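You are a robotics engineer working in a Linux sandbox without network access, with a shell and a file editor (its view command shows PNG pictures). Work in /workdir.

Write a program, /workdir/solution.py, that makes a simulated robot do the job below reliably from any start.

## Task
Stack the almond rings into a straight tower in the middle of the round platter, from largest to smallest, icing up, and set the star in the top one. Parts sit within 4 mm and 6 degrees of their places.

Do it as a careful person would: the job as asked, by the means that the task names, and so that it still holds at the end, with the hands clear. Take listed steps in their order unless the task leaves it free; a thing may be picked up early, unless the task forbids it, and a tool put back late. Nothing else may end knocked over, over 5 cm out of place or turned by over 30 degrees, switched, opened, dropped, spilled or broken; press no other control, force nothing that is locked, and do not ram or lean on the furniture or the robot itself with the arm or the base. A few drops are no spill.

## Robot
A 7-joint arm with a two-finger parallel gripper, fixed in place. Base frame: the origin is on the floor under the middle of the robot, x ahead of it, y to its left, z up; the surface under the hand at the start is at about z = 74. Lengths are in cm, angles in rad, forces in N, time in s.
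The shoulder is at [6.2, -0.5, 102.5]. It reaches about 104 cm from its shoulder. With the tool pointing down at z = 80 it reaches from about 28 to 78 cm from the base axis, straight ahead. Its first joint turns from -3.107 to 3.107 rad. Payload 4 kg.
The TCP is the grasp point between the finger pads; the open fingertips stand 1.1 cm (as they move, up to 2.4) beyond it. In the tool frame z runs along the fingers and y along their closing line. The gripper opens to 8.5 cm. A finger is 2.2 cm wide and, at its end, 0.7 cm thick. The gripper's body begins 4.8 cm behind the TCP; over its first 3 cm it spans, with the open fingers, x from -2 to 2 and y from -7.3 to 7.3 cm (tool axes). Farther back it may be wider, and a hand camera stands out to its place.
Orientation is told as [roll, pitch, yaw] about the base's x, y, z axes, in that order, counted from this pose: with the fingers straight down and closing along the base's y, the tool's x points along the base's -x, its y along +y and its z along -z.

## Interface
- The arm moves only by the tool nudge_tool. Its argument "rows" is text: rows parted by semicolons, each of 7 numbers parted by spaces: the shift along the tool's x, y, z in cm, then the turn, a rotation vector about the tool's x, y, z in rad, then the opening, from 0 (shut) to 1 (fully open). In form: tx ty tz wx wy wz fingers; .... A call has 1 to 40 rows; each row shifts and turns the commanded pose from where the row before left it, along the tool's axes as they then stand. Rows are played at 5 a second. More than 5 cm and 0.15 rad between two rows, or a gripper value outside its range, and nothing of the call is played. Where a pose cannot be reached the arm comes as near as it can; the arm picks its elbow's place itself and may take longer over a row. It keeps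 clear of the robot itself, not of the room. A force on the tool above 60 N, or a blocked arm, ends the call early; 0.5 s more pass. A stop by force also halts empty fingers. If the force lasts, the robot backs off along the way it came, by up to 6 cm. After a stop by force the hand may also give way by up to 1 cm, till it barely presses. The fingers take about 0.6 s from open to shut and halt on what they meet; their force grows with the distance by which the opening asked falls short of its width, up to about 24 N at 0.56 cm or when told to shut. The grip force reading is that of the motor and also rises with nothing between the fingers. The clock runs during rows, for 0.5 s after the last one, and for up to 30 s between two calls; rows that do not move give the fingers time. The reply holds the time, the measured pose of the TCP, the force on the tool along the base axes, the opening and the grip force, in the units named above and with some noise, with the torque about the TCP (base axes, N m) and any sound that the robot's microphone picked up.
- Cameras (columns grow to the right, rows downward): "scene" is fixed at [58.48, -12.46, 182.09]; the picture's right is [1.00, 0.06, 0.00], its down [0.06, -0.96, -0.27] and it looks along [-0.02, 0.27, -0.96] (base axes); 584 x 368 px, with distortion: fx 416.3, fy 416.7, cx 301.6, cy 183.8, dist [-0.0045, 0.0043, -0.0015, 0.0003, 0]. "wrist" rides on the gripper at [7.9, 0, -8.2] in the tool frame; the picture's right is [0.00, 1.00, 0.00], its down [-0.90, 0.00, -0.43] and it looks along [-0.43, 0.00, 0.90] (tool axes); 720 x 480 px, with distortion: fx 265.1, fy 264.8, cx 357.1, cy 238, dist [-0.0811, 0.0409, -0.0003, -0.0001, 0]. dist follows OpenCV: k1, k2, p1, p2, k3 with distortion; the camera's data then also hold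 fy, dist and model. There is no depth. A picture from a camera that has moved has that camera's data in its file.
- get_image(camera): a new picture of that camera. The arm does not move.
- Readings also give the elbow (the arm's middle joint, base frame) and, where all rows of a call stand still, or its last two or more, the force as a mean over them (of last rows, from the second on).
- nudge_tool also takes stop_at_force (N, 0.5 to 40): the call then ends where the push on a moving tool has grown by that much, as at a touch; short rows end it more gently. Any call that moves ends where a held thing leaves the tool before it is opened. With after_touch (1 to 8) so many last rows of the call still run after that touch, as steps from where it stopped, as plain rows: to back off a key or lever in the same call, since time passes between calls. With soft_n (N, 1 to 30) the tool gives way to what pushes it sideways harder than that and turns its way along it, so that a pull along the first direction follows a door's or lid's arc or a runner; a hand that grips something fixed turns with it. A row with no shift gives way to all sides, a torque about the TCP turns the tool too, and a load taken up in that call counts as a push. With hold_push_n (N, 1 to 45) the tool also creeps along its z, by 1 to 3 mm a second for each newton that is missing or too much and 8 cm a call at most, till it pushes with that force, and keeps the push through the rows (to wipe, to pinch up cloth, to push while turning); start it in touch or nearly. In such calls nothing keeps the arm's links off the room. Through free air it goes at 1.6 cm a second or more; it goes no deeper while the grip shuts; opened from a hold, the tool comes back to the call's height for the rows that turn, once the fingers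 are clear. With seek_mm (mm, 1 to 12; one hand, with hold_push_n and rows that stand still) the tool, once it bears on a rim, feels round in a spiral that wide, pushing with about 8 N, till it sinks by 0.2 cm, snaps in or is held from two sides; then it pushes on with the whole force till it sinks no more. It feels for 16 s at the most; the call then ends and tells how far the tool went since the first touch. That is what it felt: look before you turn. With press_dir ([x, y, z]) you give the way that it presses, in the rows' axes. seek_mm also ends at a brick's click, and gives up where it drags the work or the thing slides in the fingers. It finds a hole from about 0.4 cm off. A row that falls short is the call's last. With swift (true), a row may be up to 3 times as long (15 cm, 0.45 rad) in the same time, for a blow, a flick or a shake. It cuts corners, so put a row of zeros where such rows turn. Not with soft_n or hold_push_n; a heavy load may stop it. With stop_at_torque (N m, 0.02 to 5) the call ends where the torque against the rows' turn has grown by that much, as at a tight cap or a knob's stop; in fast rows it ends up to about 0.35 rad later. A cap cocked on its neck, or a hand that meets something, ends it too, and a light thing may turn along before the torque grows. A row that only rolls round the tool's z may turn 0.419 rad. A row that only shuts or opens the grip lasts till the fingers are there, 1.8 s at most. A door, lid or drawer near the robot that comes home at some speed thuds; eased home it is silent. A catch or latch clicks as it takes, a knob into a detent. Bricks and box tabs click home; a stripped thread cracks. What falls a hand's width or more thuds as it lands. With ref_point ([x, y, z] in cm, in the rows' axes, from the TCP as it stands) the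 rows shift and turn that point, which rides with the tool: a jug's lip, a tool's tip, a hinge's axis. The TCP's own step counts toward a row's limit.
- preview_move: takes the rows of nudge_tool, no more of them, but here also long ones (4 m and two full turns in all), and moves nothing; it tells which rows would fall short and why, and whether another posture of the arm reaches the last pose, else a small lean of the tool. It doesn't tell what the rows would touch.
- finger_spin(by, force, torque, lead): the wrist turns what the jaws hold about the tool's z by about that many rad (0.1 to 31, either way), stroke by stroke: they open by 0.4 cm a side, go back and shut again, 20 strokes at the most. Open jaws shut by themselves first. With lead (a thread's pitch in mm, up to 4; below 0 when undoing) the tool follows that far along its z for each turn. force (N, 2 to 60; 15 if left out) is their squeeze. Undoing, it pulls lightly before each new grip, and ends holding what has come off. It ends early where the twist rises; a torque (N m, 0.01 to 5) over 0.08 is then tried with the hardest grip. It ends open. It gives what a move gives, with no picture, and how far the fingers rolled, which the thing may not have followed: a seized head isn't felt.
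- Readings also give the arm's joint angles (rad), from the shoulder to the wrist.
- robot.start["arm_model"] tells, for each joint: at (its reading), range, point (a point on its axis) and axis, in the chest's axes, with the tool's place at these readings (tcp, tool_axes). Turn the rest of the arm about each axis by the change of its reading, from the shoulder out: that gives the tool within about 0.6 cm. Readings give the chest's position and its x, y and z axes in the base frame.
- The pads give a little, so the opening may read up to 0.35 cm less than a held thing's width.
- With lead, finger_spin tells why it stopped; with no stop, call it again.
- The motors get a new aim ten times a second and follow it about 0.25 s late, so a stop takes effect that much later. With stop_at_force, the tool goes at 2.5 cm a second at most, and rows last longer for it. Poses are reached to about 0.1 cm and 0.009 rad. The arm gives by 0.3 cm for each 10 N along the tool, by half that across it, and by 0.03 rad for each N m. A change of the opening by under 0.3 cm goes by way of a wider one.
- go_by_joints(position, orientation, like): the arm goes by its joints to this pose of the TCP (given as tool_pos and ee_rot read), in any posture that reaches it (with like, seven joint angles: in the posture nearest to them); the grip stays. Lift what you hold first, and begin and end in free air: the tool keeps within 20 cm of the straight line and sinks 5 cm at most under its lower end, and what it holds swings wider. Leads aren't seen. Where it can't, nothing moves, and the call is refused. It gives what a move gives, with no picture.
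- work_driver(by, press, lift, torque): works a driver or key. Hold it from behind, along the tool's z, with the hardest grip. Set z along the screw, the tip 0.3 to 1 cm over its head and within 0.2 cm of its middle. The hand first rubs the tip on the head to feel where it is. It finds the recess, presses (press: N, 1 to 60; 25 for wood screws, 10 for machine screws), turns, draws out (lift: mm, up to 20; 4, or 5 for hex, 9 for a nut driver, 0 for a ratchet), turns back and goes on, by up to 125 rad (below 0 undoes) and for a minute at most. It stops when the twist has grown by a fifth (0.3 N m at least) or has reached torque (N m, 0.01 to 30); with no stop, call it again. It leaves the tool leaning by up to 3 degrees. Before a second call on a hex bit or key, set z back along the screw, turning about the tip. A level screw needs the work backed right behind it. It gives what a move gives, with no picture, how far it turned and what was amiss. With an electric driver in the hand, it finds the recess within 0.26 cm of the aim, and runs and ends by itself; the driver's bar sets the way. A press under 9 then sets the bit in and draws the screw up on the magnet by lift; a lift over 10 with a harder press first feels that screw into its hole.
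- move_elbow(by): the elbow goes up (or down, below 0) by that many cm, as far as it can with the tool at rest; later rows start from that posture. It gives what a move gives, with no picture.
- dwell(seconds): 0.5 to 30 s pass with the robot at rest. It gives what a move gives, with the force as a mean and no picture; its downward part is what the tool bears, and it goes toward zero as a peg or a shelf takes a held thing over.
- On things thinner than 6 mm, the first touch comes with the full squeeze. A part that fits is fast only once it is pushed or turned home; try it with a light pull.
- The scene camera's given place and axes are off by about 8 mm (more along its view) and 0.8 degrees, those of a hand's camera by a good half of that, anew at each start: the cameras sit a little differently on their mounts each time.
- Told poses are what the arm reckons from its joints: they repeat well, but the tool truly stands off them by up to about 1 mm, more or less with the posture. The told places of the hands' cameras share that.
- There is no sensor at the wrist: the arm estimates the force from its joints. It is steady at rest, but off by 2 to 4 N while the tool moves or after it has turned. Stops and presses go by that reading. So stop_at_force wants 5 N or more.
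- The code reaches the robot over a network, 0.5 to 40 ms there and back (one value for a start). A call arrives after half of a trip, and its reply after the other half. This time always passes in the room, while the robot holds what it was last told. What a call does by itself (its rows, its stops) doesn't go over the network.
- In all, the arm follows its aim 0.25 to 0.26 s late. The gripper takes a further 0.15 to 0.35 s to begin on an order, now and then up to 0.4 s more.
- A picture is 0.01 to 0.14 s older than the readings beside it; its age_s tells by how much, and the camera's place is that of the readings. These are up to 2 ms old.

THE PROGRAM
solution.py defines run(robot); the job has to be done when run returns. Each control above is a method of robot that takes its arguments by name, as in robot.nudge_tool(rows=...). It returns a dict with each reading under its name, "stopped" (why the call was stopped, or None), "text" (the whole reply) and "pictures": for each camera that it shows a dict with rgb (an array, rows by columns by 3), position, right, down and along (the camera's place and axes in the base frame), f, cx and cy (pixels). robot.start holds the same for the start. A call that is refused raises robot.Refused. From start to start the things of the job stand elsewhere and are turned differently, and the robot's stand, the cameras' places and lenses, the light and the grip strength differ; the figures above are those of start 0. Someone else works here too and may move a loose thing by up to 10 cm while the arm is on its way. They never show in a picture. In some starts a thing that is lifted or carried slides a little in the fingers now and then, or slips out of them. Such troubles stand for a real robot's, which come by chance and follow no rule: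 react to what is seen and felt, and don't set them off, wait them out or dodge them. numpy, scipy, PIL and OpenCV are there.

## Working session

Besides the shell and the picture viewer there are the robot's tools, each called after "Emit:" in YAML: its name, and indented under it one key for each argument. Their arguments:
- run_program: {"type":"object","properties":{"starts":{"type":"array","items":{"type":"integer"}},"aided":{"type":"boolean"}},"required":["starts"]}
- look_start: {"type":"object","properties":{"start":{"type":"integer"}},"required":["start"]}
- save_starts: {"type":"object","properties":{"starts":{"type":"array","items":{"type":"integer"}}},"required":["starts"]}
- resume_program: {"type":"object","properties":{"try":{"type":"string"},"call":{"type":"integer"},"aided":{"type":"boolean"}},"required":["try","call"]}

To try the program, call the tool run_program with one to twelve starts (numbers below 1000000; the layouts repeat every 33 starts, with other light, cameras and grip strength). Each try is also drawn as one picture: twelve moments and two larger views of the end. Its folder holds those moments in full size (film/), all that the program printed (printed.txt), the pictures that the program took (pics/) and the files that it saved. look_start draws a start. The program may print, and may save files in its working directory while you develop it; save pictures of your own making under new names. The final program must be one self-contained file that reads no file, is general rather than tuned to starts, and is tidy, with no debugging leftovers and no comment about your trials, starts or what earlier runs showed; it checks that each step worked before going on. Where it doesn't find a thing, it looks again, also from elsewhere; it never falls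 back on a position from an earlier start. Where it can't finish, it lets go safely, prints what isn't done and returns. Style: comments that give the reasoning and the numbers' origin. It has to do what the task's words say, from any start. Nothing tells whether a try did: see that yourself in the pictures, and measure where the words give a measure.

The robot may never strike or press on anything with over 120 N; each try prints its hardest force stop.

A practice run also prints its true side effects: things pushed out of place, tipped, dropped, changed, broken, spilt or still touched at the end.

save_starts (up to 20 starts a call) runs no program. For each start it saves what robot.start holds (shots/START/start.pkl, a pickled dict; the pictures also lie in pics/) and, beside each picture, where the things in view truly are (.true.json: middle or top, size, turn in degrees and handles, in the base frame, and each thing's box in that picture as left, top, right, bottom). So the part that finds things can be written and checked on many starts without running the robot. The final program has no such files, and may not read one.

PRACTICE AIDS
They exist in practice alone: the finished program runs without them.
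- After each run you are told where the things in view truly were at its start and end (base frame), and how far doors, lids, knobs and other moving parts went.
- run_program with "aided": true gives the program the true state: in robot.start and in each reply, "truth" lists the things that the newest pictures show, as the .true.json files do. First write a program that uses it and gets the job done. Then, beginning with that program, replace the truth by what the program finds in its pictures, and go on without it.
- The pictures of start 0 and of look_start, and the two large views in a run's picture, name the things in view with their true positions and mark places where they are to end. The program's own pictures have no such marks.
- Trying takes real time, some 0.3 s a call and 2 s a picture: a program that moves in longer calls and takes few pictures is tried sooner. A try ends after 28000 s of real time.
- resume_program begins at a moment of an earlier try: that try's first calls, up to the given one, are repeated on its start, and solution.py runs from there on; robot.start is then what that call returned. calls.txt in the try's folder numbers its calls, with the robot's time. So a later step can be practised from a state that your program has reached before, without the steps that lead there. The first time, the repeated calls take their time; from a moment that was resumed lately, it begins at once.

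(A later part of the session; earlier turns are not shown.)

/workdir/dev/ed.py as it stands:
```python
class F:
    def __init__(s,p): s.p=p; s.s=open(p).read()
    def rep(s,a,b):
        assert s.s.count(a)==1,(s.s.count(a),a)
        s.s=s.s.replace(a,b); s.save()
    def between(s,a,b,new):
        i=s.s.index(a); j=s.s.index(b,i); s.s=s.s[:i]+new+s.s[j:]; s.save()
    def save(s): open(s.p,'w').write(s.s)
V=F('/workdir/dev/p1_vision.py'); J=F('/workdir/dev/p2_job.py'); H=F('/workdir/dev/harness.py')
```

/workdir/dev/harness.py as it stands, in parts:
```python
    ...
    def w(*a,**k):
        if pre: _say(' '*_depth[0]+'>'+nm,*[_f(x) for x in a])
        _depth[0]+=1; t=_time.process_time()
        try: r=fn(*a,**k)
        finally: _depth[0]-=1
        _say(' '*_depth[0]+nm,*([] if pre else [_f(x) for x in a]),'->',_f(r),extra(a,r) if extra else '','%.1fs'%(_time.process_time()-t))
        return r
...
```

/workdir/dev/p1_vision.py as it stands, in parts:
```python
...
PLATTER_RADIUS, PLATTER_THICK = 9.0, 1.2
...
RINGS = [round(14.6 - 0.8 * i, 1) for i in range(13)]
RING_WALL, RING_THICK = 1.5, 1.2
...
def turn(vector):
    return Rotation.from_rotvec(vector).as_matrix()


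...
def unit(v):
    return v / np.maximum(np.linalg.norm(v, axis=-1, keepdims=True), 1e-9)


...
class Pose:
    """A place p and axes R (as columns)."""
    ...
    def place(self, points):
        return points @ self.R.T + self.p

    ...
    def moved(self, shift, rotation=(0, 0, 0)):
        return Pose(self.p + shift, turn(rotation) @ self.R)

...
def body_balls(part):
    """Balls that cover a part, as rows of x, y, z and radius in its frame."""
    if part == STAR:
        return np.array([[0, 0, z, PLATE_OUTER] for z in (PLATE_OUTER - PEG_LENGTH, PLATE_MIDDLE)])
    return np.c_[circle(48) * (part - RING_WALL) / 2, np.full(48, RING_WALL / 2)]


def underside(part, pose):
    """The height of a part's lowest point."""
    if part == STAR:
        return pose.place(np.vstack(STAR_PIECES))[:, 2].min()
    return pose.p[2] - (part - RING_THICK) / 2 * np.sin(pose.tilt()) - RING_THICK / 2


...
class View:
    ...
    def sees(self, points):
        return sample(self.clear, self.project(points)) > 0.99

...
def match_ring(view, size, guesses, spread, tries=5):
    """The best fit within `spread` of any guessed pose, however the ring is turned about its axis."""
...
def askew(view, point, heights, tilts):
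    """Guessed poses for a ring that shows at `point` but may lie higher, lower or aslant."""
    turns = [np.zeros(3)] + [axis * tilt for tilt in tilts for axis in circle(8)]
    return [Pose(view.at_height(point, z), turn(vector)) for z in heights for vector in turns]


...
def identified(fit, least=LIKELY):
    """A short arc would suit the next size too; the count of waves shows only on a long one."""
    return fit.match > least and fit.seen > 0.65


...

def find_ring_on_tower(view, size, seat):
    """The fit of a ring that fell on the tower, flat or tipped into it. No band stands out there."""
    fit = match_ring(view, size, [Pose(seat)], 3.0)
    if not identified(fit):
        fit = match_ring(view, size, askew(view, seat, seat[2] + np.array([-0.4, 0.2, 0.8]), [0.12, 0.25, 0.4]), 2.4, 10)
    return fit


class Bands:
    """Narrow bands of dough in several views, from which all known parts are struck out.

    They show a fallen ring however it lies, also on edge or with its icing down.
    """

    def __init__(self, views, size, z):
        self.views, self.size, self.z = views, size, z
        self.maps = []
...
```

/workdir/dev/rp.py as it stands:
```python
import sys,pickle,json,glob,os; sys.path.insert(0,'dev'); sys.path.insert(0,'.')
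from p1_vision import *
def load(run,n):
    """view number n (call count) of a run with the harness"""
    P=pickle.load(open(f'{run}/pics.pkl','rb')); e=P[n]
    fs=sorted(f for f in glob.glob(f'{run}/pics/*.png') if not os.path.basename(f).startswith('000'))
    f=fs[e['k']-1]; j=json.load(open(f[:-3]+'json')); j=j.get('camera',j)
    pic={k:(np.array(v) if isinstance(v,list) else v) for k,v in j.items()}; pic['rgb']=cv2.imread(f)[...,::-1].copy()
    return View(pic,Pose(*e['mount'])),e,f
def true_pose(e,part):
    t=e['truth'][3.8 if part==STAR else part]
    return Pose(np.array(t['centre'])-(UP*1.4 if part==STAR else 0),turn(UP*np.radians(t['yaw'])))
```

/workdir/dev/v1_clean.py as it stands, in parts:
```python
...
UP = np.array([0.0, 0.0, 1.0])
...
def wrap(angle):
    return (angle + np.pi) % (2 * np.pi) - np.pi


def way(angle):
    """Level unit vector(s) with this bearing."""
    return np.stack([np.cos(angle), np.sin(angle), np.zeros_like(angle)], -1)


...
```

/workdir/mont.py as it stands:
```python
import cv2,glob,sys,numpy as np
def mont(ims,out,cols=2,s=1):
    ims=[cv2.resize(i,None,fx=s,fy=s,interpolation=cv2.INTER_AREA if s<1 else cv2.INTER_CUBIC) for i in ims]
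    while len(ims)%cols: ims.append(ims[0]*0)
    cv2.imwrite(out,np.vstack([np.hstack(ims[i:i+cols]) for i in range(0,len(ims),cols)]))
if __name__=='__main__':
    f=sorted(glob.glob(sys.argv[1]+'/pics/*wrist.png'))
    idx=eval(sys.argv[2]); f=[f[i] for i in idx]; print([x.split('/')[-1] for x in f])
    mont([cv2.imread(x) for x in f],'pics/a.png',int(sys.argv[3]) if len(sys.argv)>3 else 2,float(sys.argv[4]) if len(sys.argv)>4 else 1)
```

View /workdir/runs/010_start115/film.png

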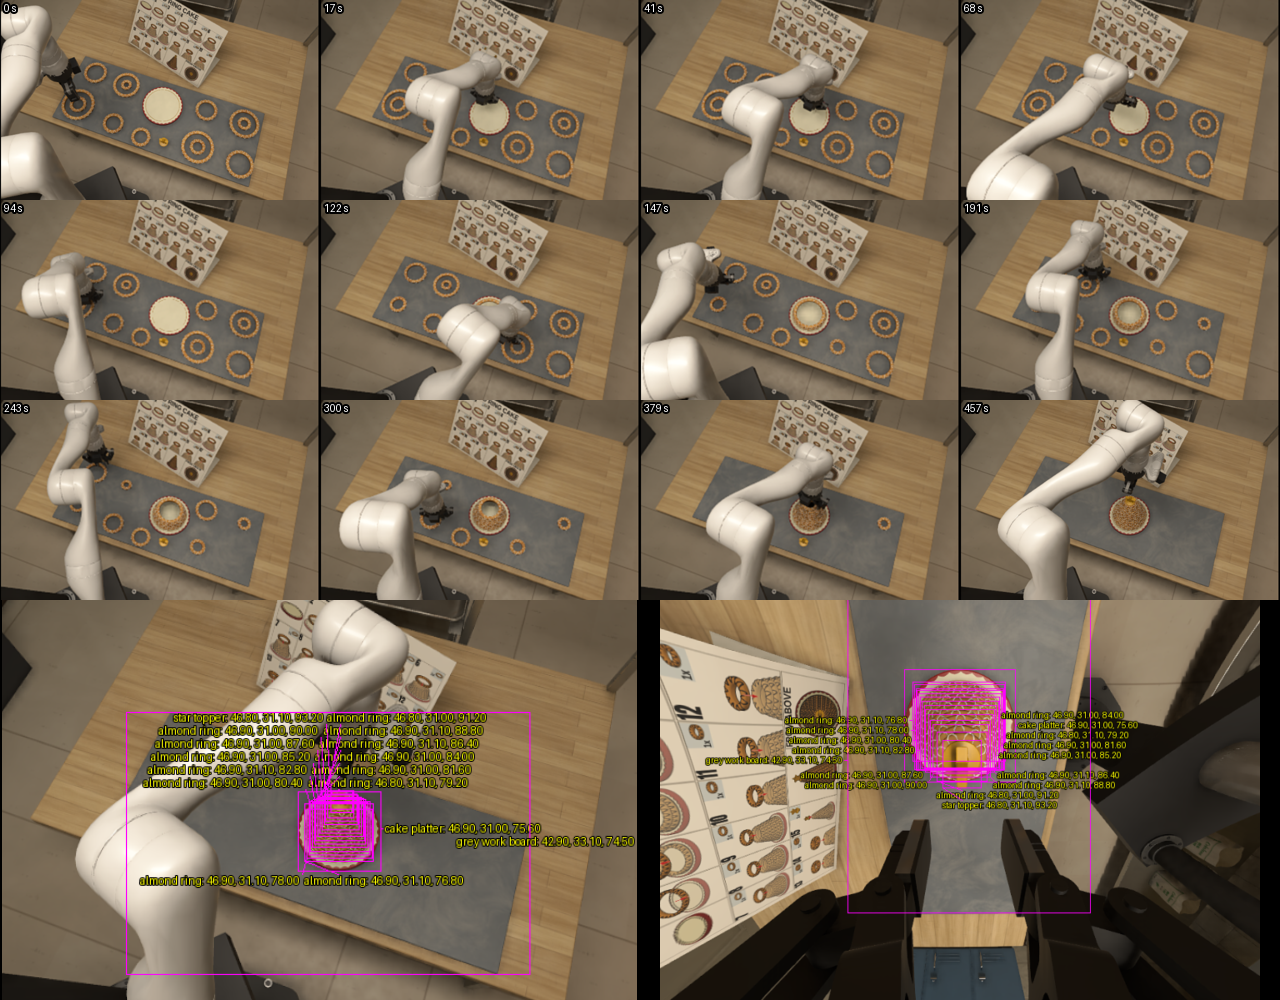

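```bash
cd /workdir && cat > dev/t10.py <<'E'
from rp import *
import re
st=pickle.load(open(glob.glob('shots/*/start.pkl')[0],'rb')); print(st['arm_model']['range'], np.round(st['arm_model']['point'],1))
def hand_axes(heading, lean=0.0):
    x = way(heading) * np.cos(lean) + UP * np.sin(lean); z = way(heading) * np.sin(lean) - UP * np.cos(lean)
    return np.stack([x, np.cross(z, x), z], 1)
sh=np.array([6.2,-.5,102.5]); out=[]
for run in glob.glob('runs/010_*'):
    P=pickle.load(open(run+'/pics.pkl','rb')); Js={}
    for l in open(run+'/log.txt'):
        m=re.match(r'\s*#(\d+) .* J (\[.*?\])',l)
        if m: Js[int(m[1])]=eval(m[2])
    for n,e in P.items():
        if n-1 not in Js: continue
        p,R=e['tool']; w=p-31*R[:,2]-sh; span=np.linalg.norm(w)
        bend=np.arccos(np.clip((span**2+31.4**2-42.1**2)/(2*span*31.4),-1,1))
        F=hand_axes(np.arctan2(w[1],w[0]),np.arccos(-w[2]/span)-bend); M=F.T@R
        out.append([np.arctan2(M[1,2],-M[0,2]),np.arccos(M[2,2]),np.arctan2(M[2,1],M[2,0]),*Js[n-1][4:],Js[n-1][2]])
out=np.array(out); d=wrap(out[:,:3]-out[:,3:6]); print(len(out),np.percentile(np.abs(d),[50,90,99,100],axis=0).round(2)); print(out.min(0).round(2),out.max(0).round(2))
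print(out[np.argsort(-np.abs(d).max(1))[:8]].round(1))
E
python3 dev/t10.py; python3 - <<'E'
import sys; sys.path.insert(0,'/workdir/dev')
import os; os.chdir('/workdir')
from rp import *
from mont import mont
ims=[]
for run,n in (('runs/010_start110',231),('runs/010_start112',199)):
    v,e,f=load(run,n); im=cv2.imread(f); ims.append(im[100:440,190:530])
mont(ims,'pics/a.png',2,1.6)
E
```

```text
[[-3.05433, 3.05433], [-2.19911, 2.19911], [-3.05433, 3.05433], [0.03491, 2.53073], [-3.05433, 3.05433], [-2.04204, 2.04204], [-3.05433, 3.05433]] [[  6.    0.  -12.8]
 [  6.3  -0.4   0. ]
 [ 11.5   2.6  20.2]
 [ 15.8   6.6  40.4]
 [ 29.5  20.8  33.7]
 [ 36.6  27.8  30.3]
 [ 36.6  27.8  13.6]]
823 [[0.11 0.03 0.09]
 [0.3  0.05 0.22]
 [0.5  0.09 0.38]
 [0.6  0.15 0.58]]
[-0.31  0.17 -1.89 -0.6   0.2  -1.6  -1.2 ] [0.65 1.61 1.83 0.5  1.6  1.7  0.8 ]
[[-0.   0.7 -1.6 -0.6  0.9 -1.   0.8]
 [-0.3  0.2  0.5  0.2  0.2 -0.  -0.1]
 [ 0.5  1.3 -0.8  0.   1.2 -0.5  0.6]
 [-0.2  1.4  1.5  0.3  1.4  1.2 -0.6]
 [-0.   0.8  1.6  0.5  0.9  1.2 -0.6]
 [ 0.   0.9 -1.6 -0.5  1.  -1.2  0.6]
 [ 0.   1.   1.6  0.5  1.1  1.3 -0.6]
 [-0.   1.4 -1.5 -0.5  1.5 -1.2  0.7]]
```

View /workdir/pics/a.png

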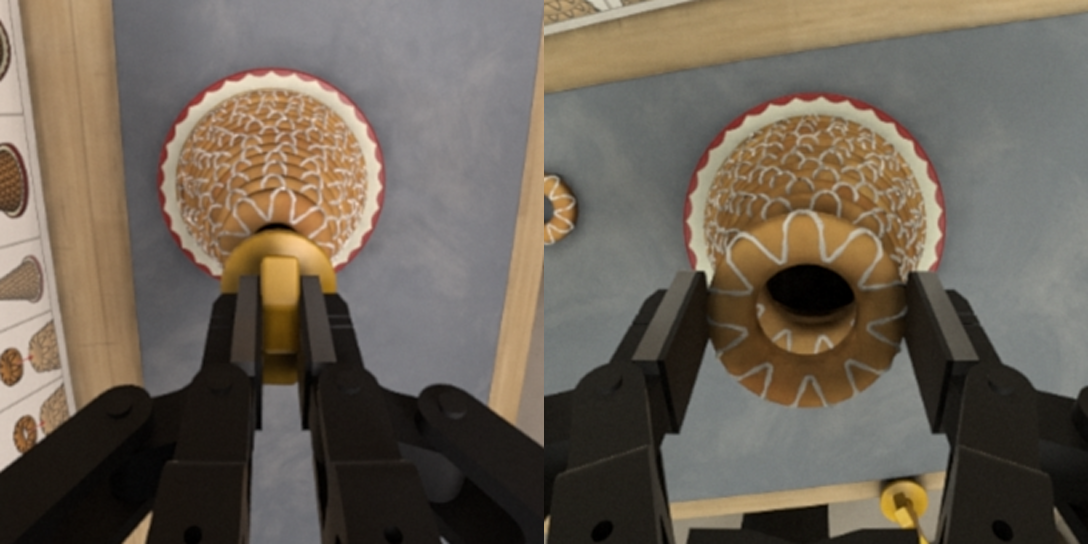

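```bash
cd /workdir && cp dev/p1_vision.py dev/p1_bak.py && cp dev/p2_job.py dev/p2_bak.py && python3 - <<'E'
import sys; sys.path.insert(0,'dev')
from ed import *
V.between('def find_ring_on_tower','class Bands:','''def leaning_poses(size, platter):
    """The poses in which a ring leans, icing outward, on the platter or on the tower of larger rings."""
    poses = []
    for tilt, floor in product(np.arange(0.4, 1.5, 0.15), (-PLATTER_THICK, 0)):
        pose = Pose(R=turn([0, tilt, 0]))
        pose = pose.moved(UP * (floor - underside(size, pose)))
        x, y, z = pose.place(body_balls(size)[:, :3]).T
        tower = np.interp(z, RING_THICK * (np.arange(len(RINGS)) + 0.5), RINGS) / 2
        radius = np.where(z < 0.45, PLATTER_RADIUS, tower * (z < RING_THICK * RINGS.index(size) + 0.45))
        # So far out that its wall just touches.
        out = np.max(np.sqrt(np.maximum((radius + RING_THICK / 2) ** 2 - y * y, 0)) - x)
        poses += [Pose(platter, turn(UP * k)) * pose.moved([out, 0, 0]) for k in np.arange(0, 2 * np.pi, 0.15)]
    return poses


def find_ring_at_tower(view, size, platter):
    """The pose of a ring that fell on the tower or against it, or None. No band stands out there."""
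    seat = platter + UP * RING_THICK * (RINGS.index(size) + 0.5)
    tipped = askew(view, seat, seat[2] + np.array([-0.4, 0.2, 0.8]), [0.12, 0.25, 0.4])
    leaning = [pose for pose in leaning_poses(size, platter) if unit(view.camera.p - pose.p) @ pose.R[:, 2] > 0.45]
    for guesses, spread in (([Pose(seat)], 3.0), (tipped, 2.4), (leaning, 1.0)):
        fit = match_ring(view, size, guesses, spread, 12)
        if identified(fit):
            return fit.pose
    return None


''')
E
cat > dev/t11.py <<'E'
from rp import *
import time
for s,d in ((35,5.8),(36,9.8),(37,8.2),(39,8.2),(40,9.8),(42,5.8)):
    run=f'runs/009_start{s}'; P=pickle.load(open(run+'/pics.pkl','rb')); ns=sorted(P)[-16:]
    T=P[ns[-1]]['truth']; c=np.array(T[d]['centre']); pl=np.array(T[18.]['centre'])+UP*.6
    if T[d]['tilt']>150: continue
    LP=leaning_poses(d,pl); k=np.argmin([np.linalg.norm(p.p-c)+4*abs(p.tilt()-np.radians(T[d]['tilt'])) for p in LP])
    print(s,d,(c-pl).round(1),T[d]['tilt'],'nearest guess',(LP[k].p-c).round(2),np.degrees(LP[k].tilt()).round())
    for n in ns:
        v,e,f=load(run,n)
        if not v.sees(c[None])[0]: continue
        t=time.process_time()
        leaning=[p for p in LP if unit(v.camera.p-p.p)@p.R[:,2]>.45]
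        fit=match_ring(v,d,leaning,1.0,12); f2=match_ring(v,d,[LP[k]],1.0,12)
        print('  ',n,'facing %.2f dist %.0f'%(unit(v.camera.p-c)@LP[k].R[:,2],np.linalg.norm(v.camera.p-c)),*[x.pose and ((x.pose.p-c).round(1),round(np.degrees(x.pose.tilt())),round(x.match,2),round(x.seen,2)) for x in (fit,f2)],'%.1fs'%(time.process_time()-t))
E
python3 dev/t11.py | sed 's/np.float64//g; s/array//g'
```

```text
36 9.8 [ 6.7 -4.2  3.3] 62 nearest guess [-0.09 -0.16  0.02] 66.0
   129 facing -0.08 dist 22 (([-16.5,   2.6,  -2.1]), 29, (0.24), (0.69)) (([ 0.1, -0.1, -0. ]), 61, (0.7), (1.0)) 2.4s
   131 facing -0.32 dist 25 (([-7.9, 10.1,  1.3]), 66, (0.25), (0.85)) None 1.6s
   133 facing 0.11 dist 19 (([-12.7,  10.8,  -0. ]), 26, (0.2), (0.38)) (([ 0.1, -0. ,  0. ]), 61, (0.88), (1.0)) 1.4s
   135 facing 0.16 dist 30 (([ 0.3, -0.1, -0.1]), 60, (0.54), (1.0)) (([ 0.2,  0. , -0. ]), 61, (0.82), (1.0)) 2.4s
   137 facing -0.45 dist 46 (([-13.4,   5.1,   1.5]), 74, (0.3), (1.0)) None 2.2s
   139 facing 0.84 dist 36 (([ 0.1, -0. , -0. ]), 61, (0.94), (1.0)) (([ 0.1, -0. , -0. ]), 61, (0.94), (1.0)) 1.7s
   153 facing -0.45 dist 37 (([-17. ,   4.1,  -1.8]), 22, (0.26), (0.49)) None 2.0s
   155 facing 0.14 dist 23 (([-0.7,  4.8,  1.1]), 61, (0.27), (0.8)) (([0.1, 0. , 0.1]), 61, (0.89), (0.86)) 1.7s
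   157 facing 0.87 dist 26 (([ 0.1, -0.1, -0.1]), 62, (0.97), (1.0)) (([ 0.1, -0.1, -0.1]), 62, (0.97), (1.0)) 1.6s
39 8.2 [-5.6 -2.5  7.7] 78 nearest guess [-0.64 -0.58 -3.73] 74.0
   216 facing -0.04 dist 15 (([-3.8,  4.8, -7. ]), 21, (0.27), (0.74)) (([ 0.6,  0.5, -3.5]), 77, (0.32), (1.0)) 1.5s
   218 facing 0.12 dist 25 (([10.4, -2.5, -4.5]), 58, (0.24), (1.0)) (([-0.4, -0.4, -3. ]), 76, (0.45), (1.0)) 2.3s
   220 facing 0.33 dist 33 (([ 5.7,  9. , -4.7]), 63, (0.33), (0.6)) (([-1.4,  1.1, -2.9]), 73, (0.25), (1.0)) 1.9s
   222 facing -0.04 dist 41 (([12.4,  0.5, -3.5]), 70, (0.29), (1.0)) (([ 0.7,  0. , -3.3]), 72, (0.21), (1.0)) 2.4s
   228 facing 0.68 dist 20 (([ 4.5, -3. , -4.6]), 74, (0.27), (0.65)) (([ 0.3, -0.3, -3.6]), 71, (0.23), (1.0)) 1.8s
   236 facing -0.17 dist 28 (([ 0.5,  6.5, -3.5]), 85, (0.31), (1.0)) (([ 0.4, -0. , -4.4]), 71, (0.2), (0.98)) 1.9s
   238 facing -0.41 dist 21 (([-4.7,  4.5, -7.4]), 40, (0.34), (0.45)) None 1.4s
40 9.8 [ 5.7 -2.9  4.7] 66 nearest guess [ 0.05  0.24 -0.18] 66.0
   143 facing 0.01 dist 21 (([-6.1, -7.3, -2.2]), 25, (0.28), (0.48)) (([ 0. , -0.1, -0. ]), 66, (0.73), (1.0)) 1.6s
   145 facing -0.27 dist 24 (([-6. ,  8.1, -0.2]), 70, (0.26), (0.81)) None 1.4s
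   147 facing 0.16 dist 19 (([-12.5,   8.5,  -2.4]), 35, (0.23), (0.52)) (([ 0. , -0. ,  0.1]), 66, (0.84), (1.0)) 1.3s
   149 facing 0.19 dist 30 (([-10.6,  -3.7,  -0.8]), 33, (0.2), (1.0)) (([ 0. , -0.1, -0. ]), 66, (0.83), (1.0)) 1.7s
   151 facing -0.42 dist 44 (([-13.1,   4.7,   0.9]), 79, (0.28), (1.0)) None 1.8s
   153 facing 0.81 dist 37 (([-0. , -0.1,  0. ]), 66, (0.91), (1.0)) (([-0. , -0.1, -0. ]), 66, (0.91), (1.0)) 1.7s
   167 facing -0.37 dist 35 (([-14.7,   3. ,  -2.5]), 36, (0.38), (0.45)) None 1.6s
   169 facing 0.27 dist 22 (([-16.7,   2.3,  -2. ]), 15, (0.25), (0.24)) (([0. , 0. , 0.2]), 67, (0.78), (0.61)) 1.5s
   171 facing 0.91 dist 27 (([-0. , -0.1, -0. ]), 66, (0.96), (1.0)) (([-0. , -0.1, -0. ]), 66, (0.96), (1.0)) 1.5s
```

```bash
cd /workdir && python3 - <<'E'
import sys; sys.path.insert(0,'dev')
from ed import *
V.rep('''    poses = []
    for tilt, floor in product(np.arange(0.4, 1.5, 0.15), (-PLATTER_THICK, 0)):
        pose = Pose(R=turn([0, tilt, 0]))
''','''    below = RINGS.index(size)
    # Its foot is on the board or the platter or, if it is steep, on a ledge of the tower.
    stands = [*product(np.arange(0.4, 1.5, 0.15), (-PLATTER_THICK, 0)),
              *product((1.2, 1.35), RING_THICK * np.arange(1, below))]
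    poses = []
    for tilt, floor in stands:
        pose = Pose(R=turn([0, tilt, 0]))
''')
V.rep('RING_THICK * RINGS.index(size) + 0.45))','RING_THICK * below + 0.45))')
V.rep('@ pose.R[:, 2] > 0.45]','@ pose.R[:, 2] > 0.1]')
E
sed -i 's/>.45\]/>.1]/' dev/t11.py; python3 dev/t11.py | sed 's/np.float64//g; s/array//g' | cut -c1-150
```

```text
36 9.8 [ 6.7 -4.2  3.3] 62 nearest guess [-0.09 -0.16  0.02] 66.0
   129 facing -0.08 dist 22 (([-0. ,  0.5, -0.2]), 51, (0.3), (1.0)) (([ 0.1, -0.1, -0. ]), 61, (0.7), (1.0)) 7.2s
   131 facing -0.32 dist 25 (([-5.7,  8.7,  8.4]), 81, (0.43), (0.4)) None 3.7s
   133 facing 0.11 dist 19 (([ 0.1, -0. ,  0. ]), 61, (0.88), (1.0)) (([ 0.1, -0. ,  0. ]), 61, (0.88), (1.0)) 3.5s
   135 facing 0.16 dist 30 (([ 0.4, -0.1, -0. ]), 58, (0.51), (1.0)) (([ 0.2,  0. , -0. ]), 61, (0.82), (1.0)) 4.4s
   137 facing -0.45 dist 46 (([-13.4,   5.1,   1.5]), 74, (0.3), (1.0)) None 4.3s
   139 facing 0.84 dist 36 (([ 0.1, -0. , -0. ]), 61, (0.94), (1.0)) (([ 0.1, -0. , -0. ]), 61, (0.94), (1.0)) 4.0s
   153 facing -0.45 dist 37 (([-2.3,  6.6,  5. ]), 70, (0.37), (0.4)) None 3.8s
   155 facing 0.14 dist 23 (([-15.7,   2. ,  -0.4]), 34, (0.49), (0.44)) (([0.1, 0. , 0.1]), 61, (0.89), (0.86)) 3.6s
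   157 facing 0.87 dist 26 (([ 0.1, -0.1, -0.1]), 62, (0.97), (1.0)) (([ 0.1, -0.1, -0.1]), 62, (0.97), (1.0)) 3.5s
39 8.2 [-5.6 -2.5  7.7] 78 nearest guess [ 0.29 -0.12 -0.08] 77.0
   216 facing -0.09 dist 15 (([ 0.1,  4.4, -2.7]), 62, (0.32), (0.88)) (([-0.3,  0.1, -0. ]), 75, (0.64), (1.0)) 3.2s
   218 facing 0.07 dist 25 (([-0.4, -0.4, -3. ]), 76, (0.45), (1.0)) (([ 0.5, -0.6,  1. ]), 78, (0.53), (1.0)) 5.0s
   220 facing 0.29 dist 33 (([ 3.8, 10.2, -2.8]), 84, (0.39), (0.6)) (([ 0. , -0. , -0.1]), 78, (0.71), (1.0)) 3.5s
   222 facing -0.07 dist 41 (([12.4,  0.5, -3.5]), 70, (0.29), (1.0)) (([1.6, 0.6, 0.4]), 76, (0.38), (0.9)) 4.6s
   228 facing 0.65 dist 20 (([-0.1,  0.1,  0. ]), 79, (0.91), (0.77)) (([-0.1,  0.1,  0. ]), 79, (0.91), (0.77)) 2.9s
   236 facing -0.20 dist 28 (([1.2, 3. , 2.1]), 60, (0.41), (0.49)) None 3.8s
   238 facing -0.45 dist 21 (([6.5, 6.5, 2.6]), 70, (0.32), (0.59)) None 4.3s
40 9.8 [ 5.7 -2.9  4.7] 66 nearest guess [ 0.05  0.24 -0.18] 66.0
   143 facing 0.01 dist 21 (([-9.8,  7.7, -0.9]), 73, (0.32), (0.96)) (([ 0. , -0.1, -0. ]), 66, (0.73), (1.0)) 3.8s
   145 facing -0.27 dist 24 (([-4.4, -7.1, -1.4]), 22, (0.41), (0.28)) None 3.3s
   147 facing 0.16 dist 19 (([ 0. , -0.1,  0.1]), 66, (0.87), (1.0)) (([ 0. , -0. ,  0.1]), 66, (0.84), (1.0)) 3.2s
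   149 facing 0.19 dist 30 (([-10. ,   6.1,   0.9]), 68, (0.37), (1.0)) (([ 0. , -0.1, -0. ]), 66, (0.83), (1.0)) 5.0s
   151 facing -0.42 dist 44 (([-13.1,   4.7,   0.9]), 79, (0.28), (1.0)) None 4.8s
   153 facing 0.81 dist 37 (([-0. , -0.1,  0. ]), 66, (0.91), (1.0)) (([-0. , -0.1, -0. ]), 66, (0.91), (1.0)) 4.0s
   167 facing -0.37 dist 35 (([-14.7,   3. ,  -2.5]), 36, (0.38), (0.45)) None 3.7s
   169 facing 0.27 dist 22 (([0. , 0. , 0.2]), 67, (0.76), (0.61)) (([0. , 0. , 0.2]), 67, (0.78), (0.61)) 3.7s
   171 facing 0.91 dist 27 (([-0. , -0.1, -0. ]), 66, (0.96), (1.0)) (([-0. , -0.1, -0. ]), 66, (0.96), (1.0)) 3.5s
```

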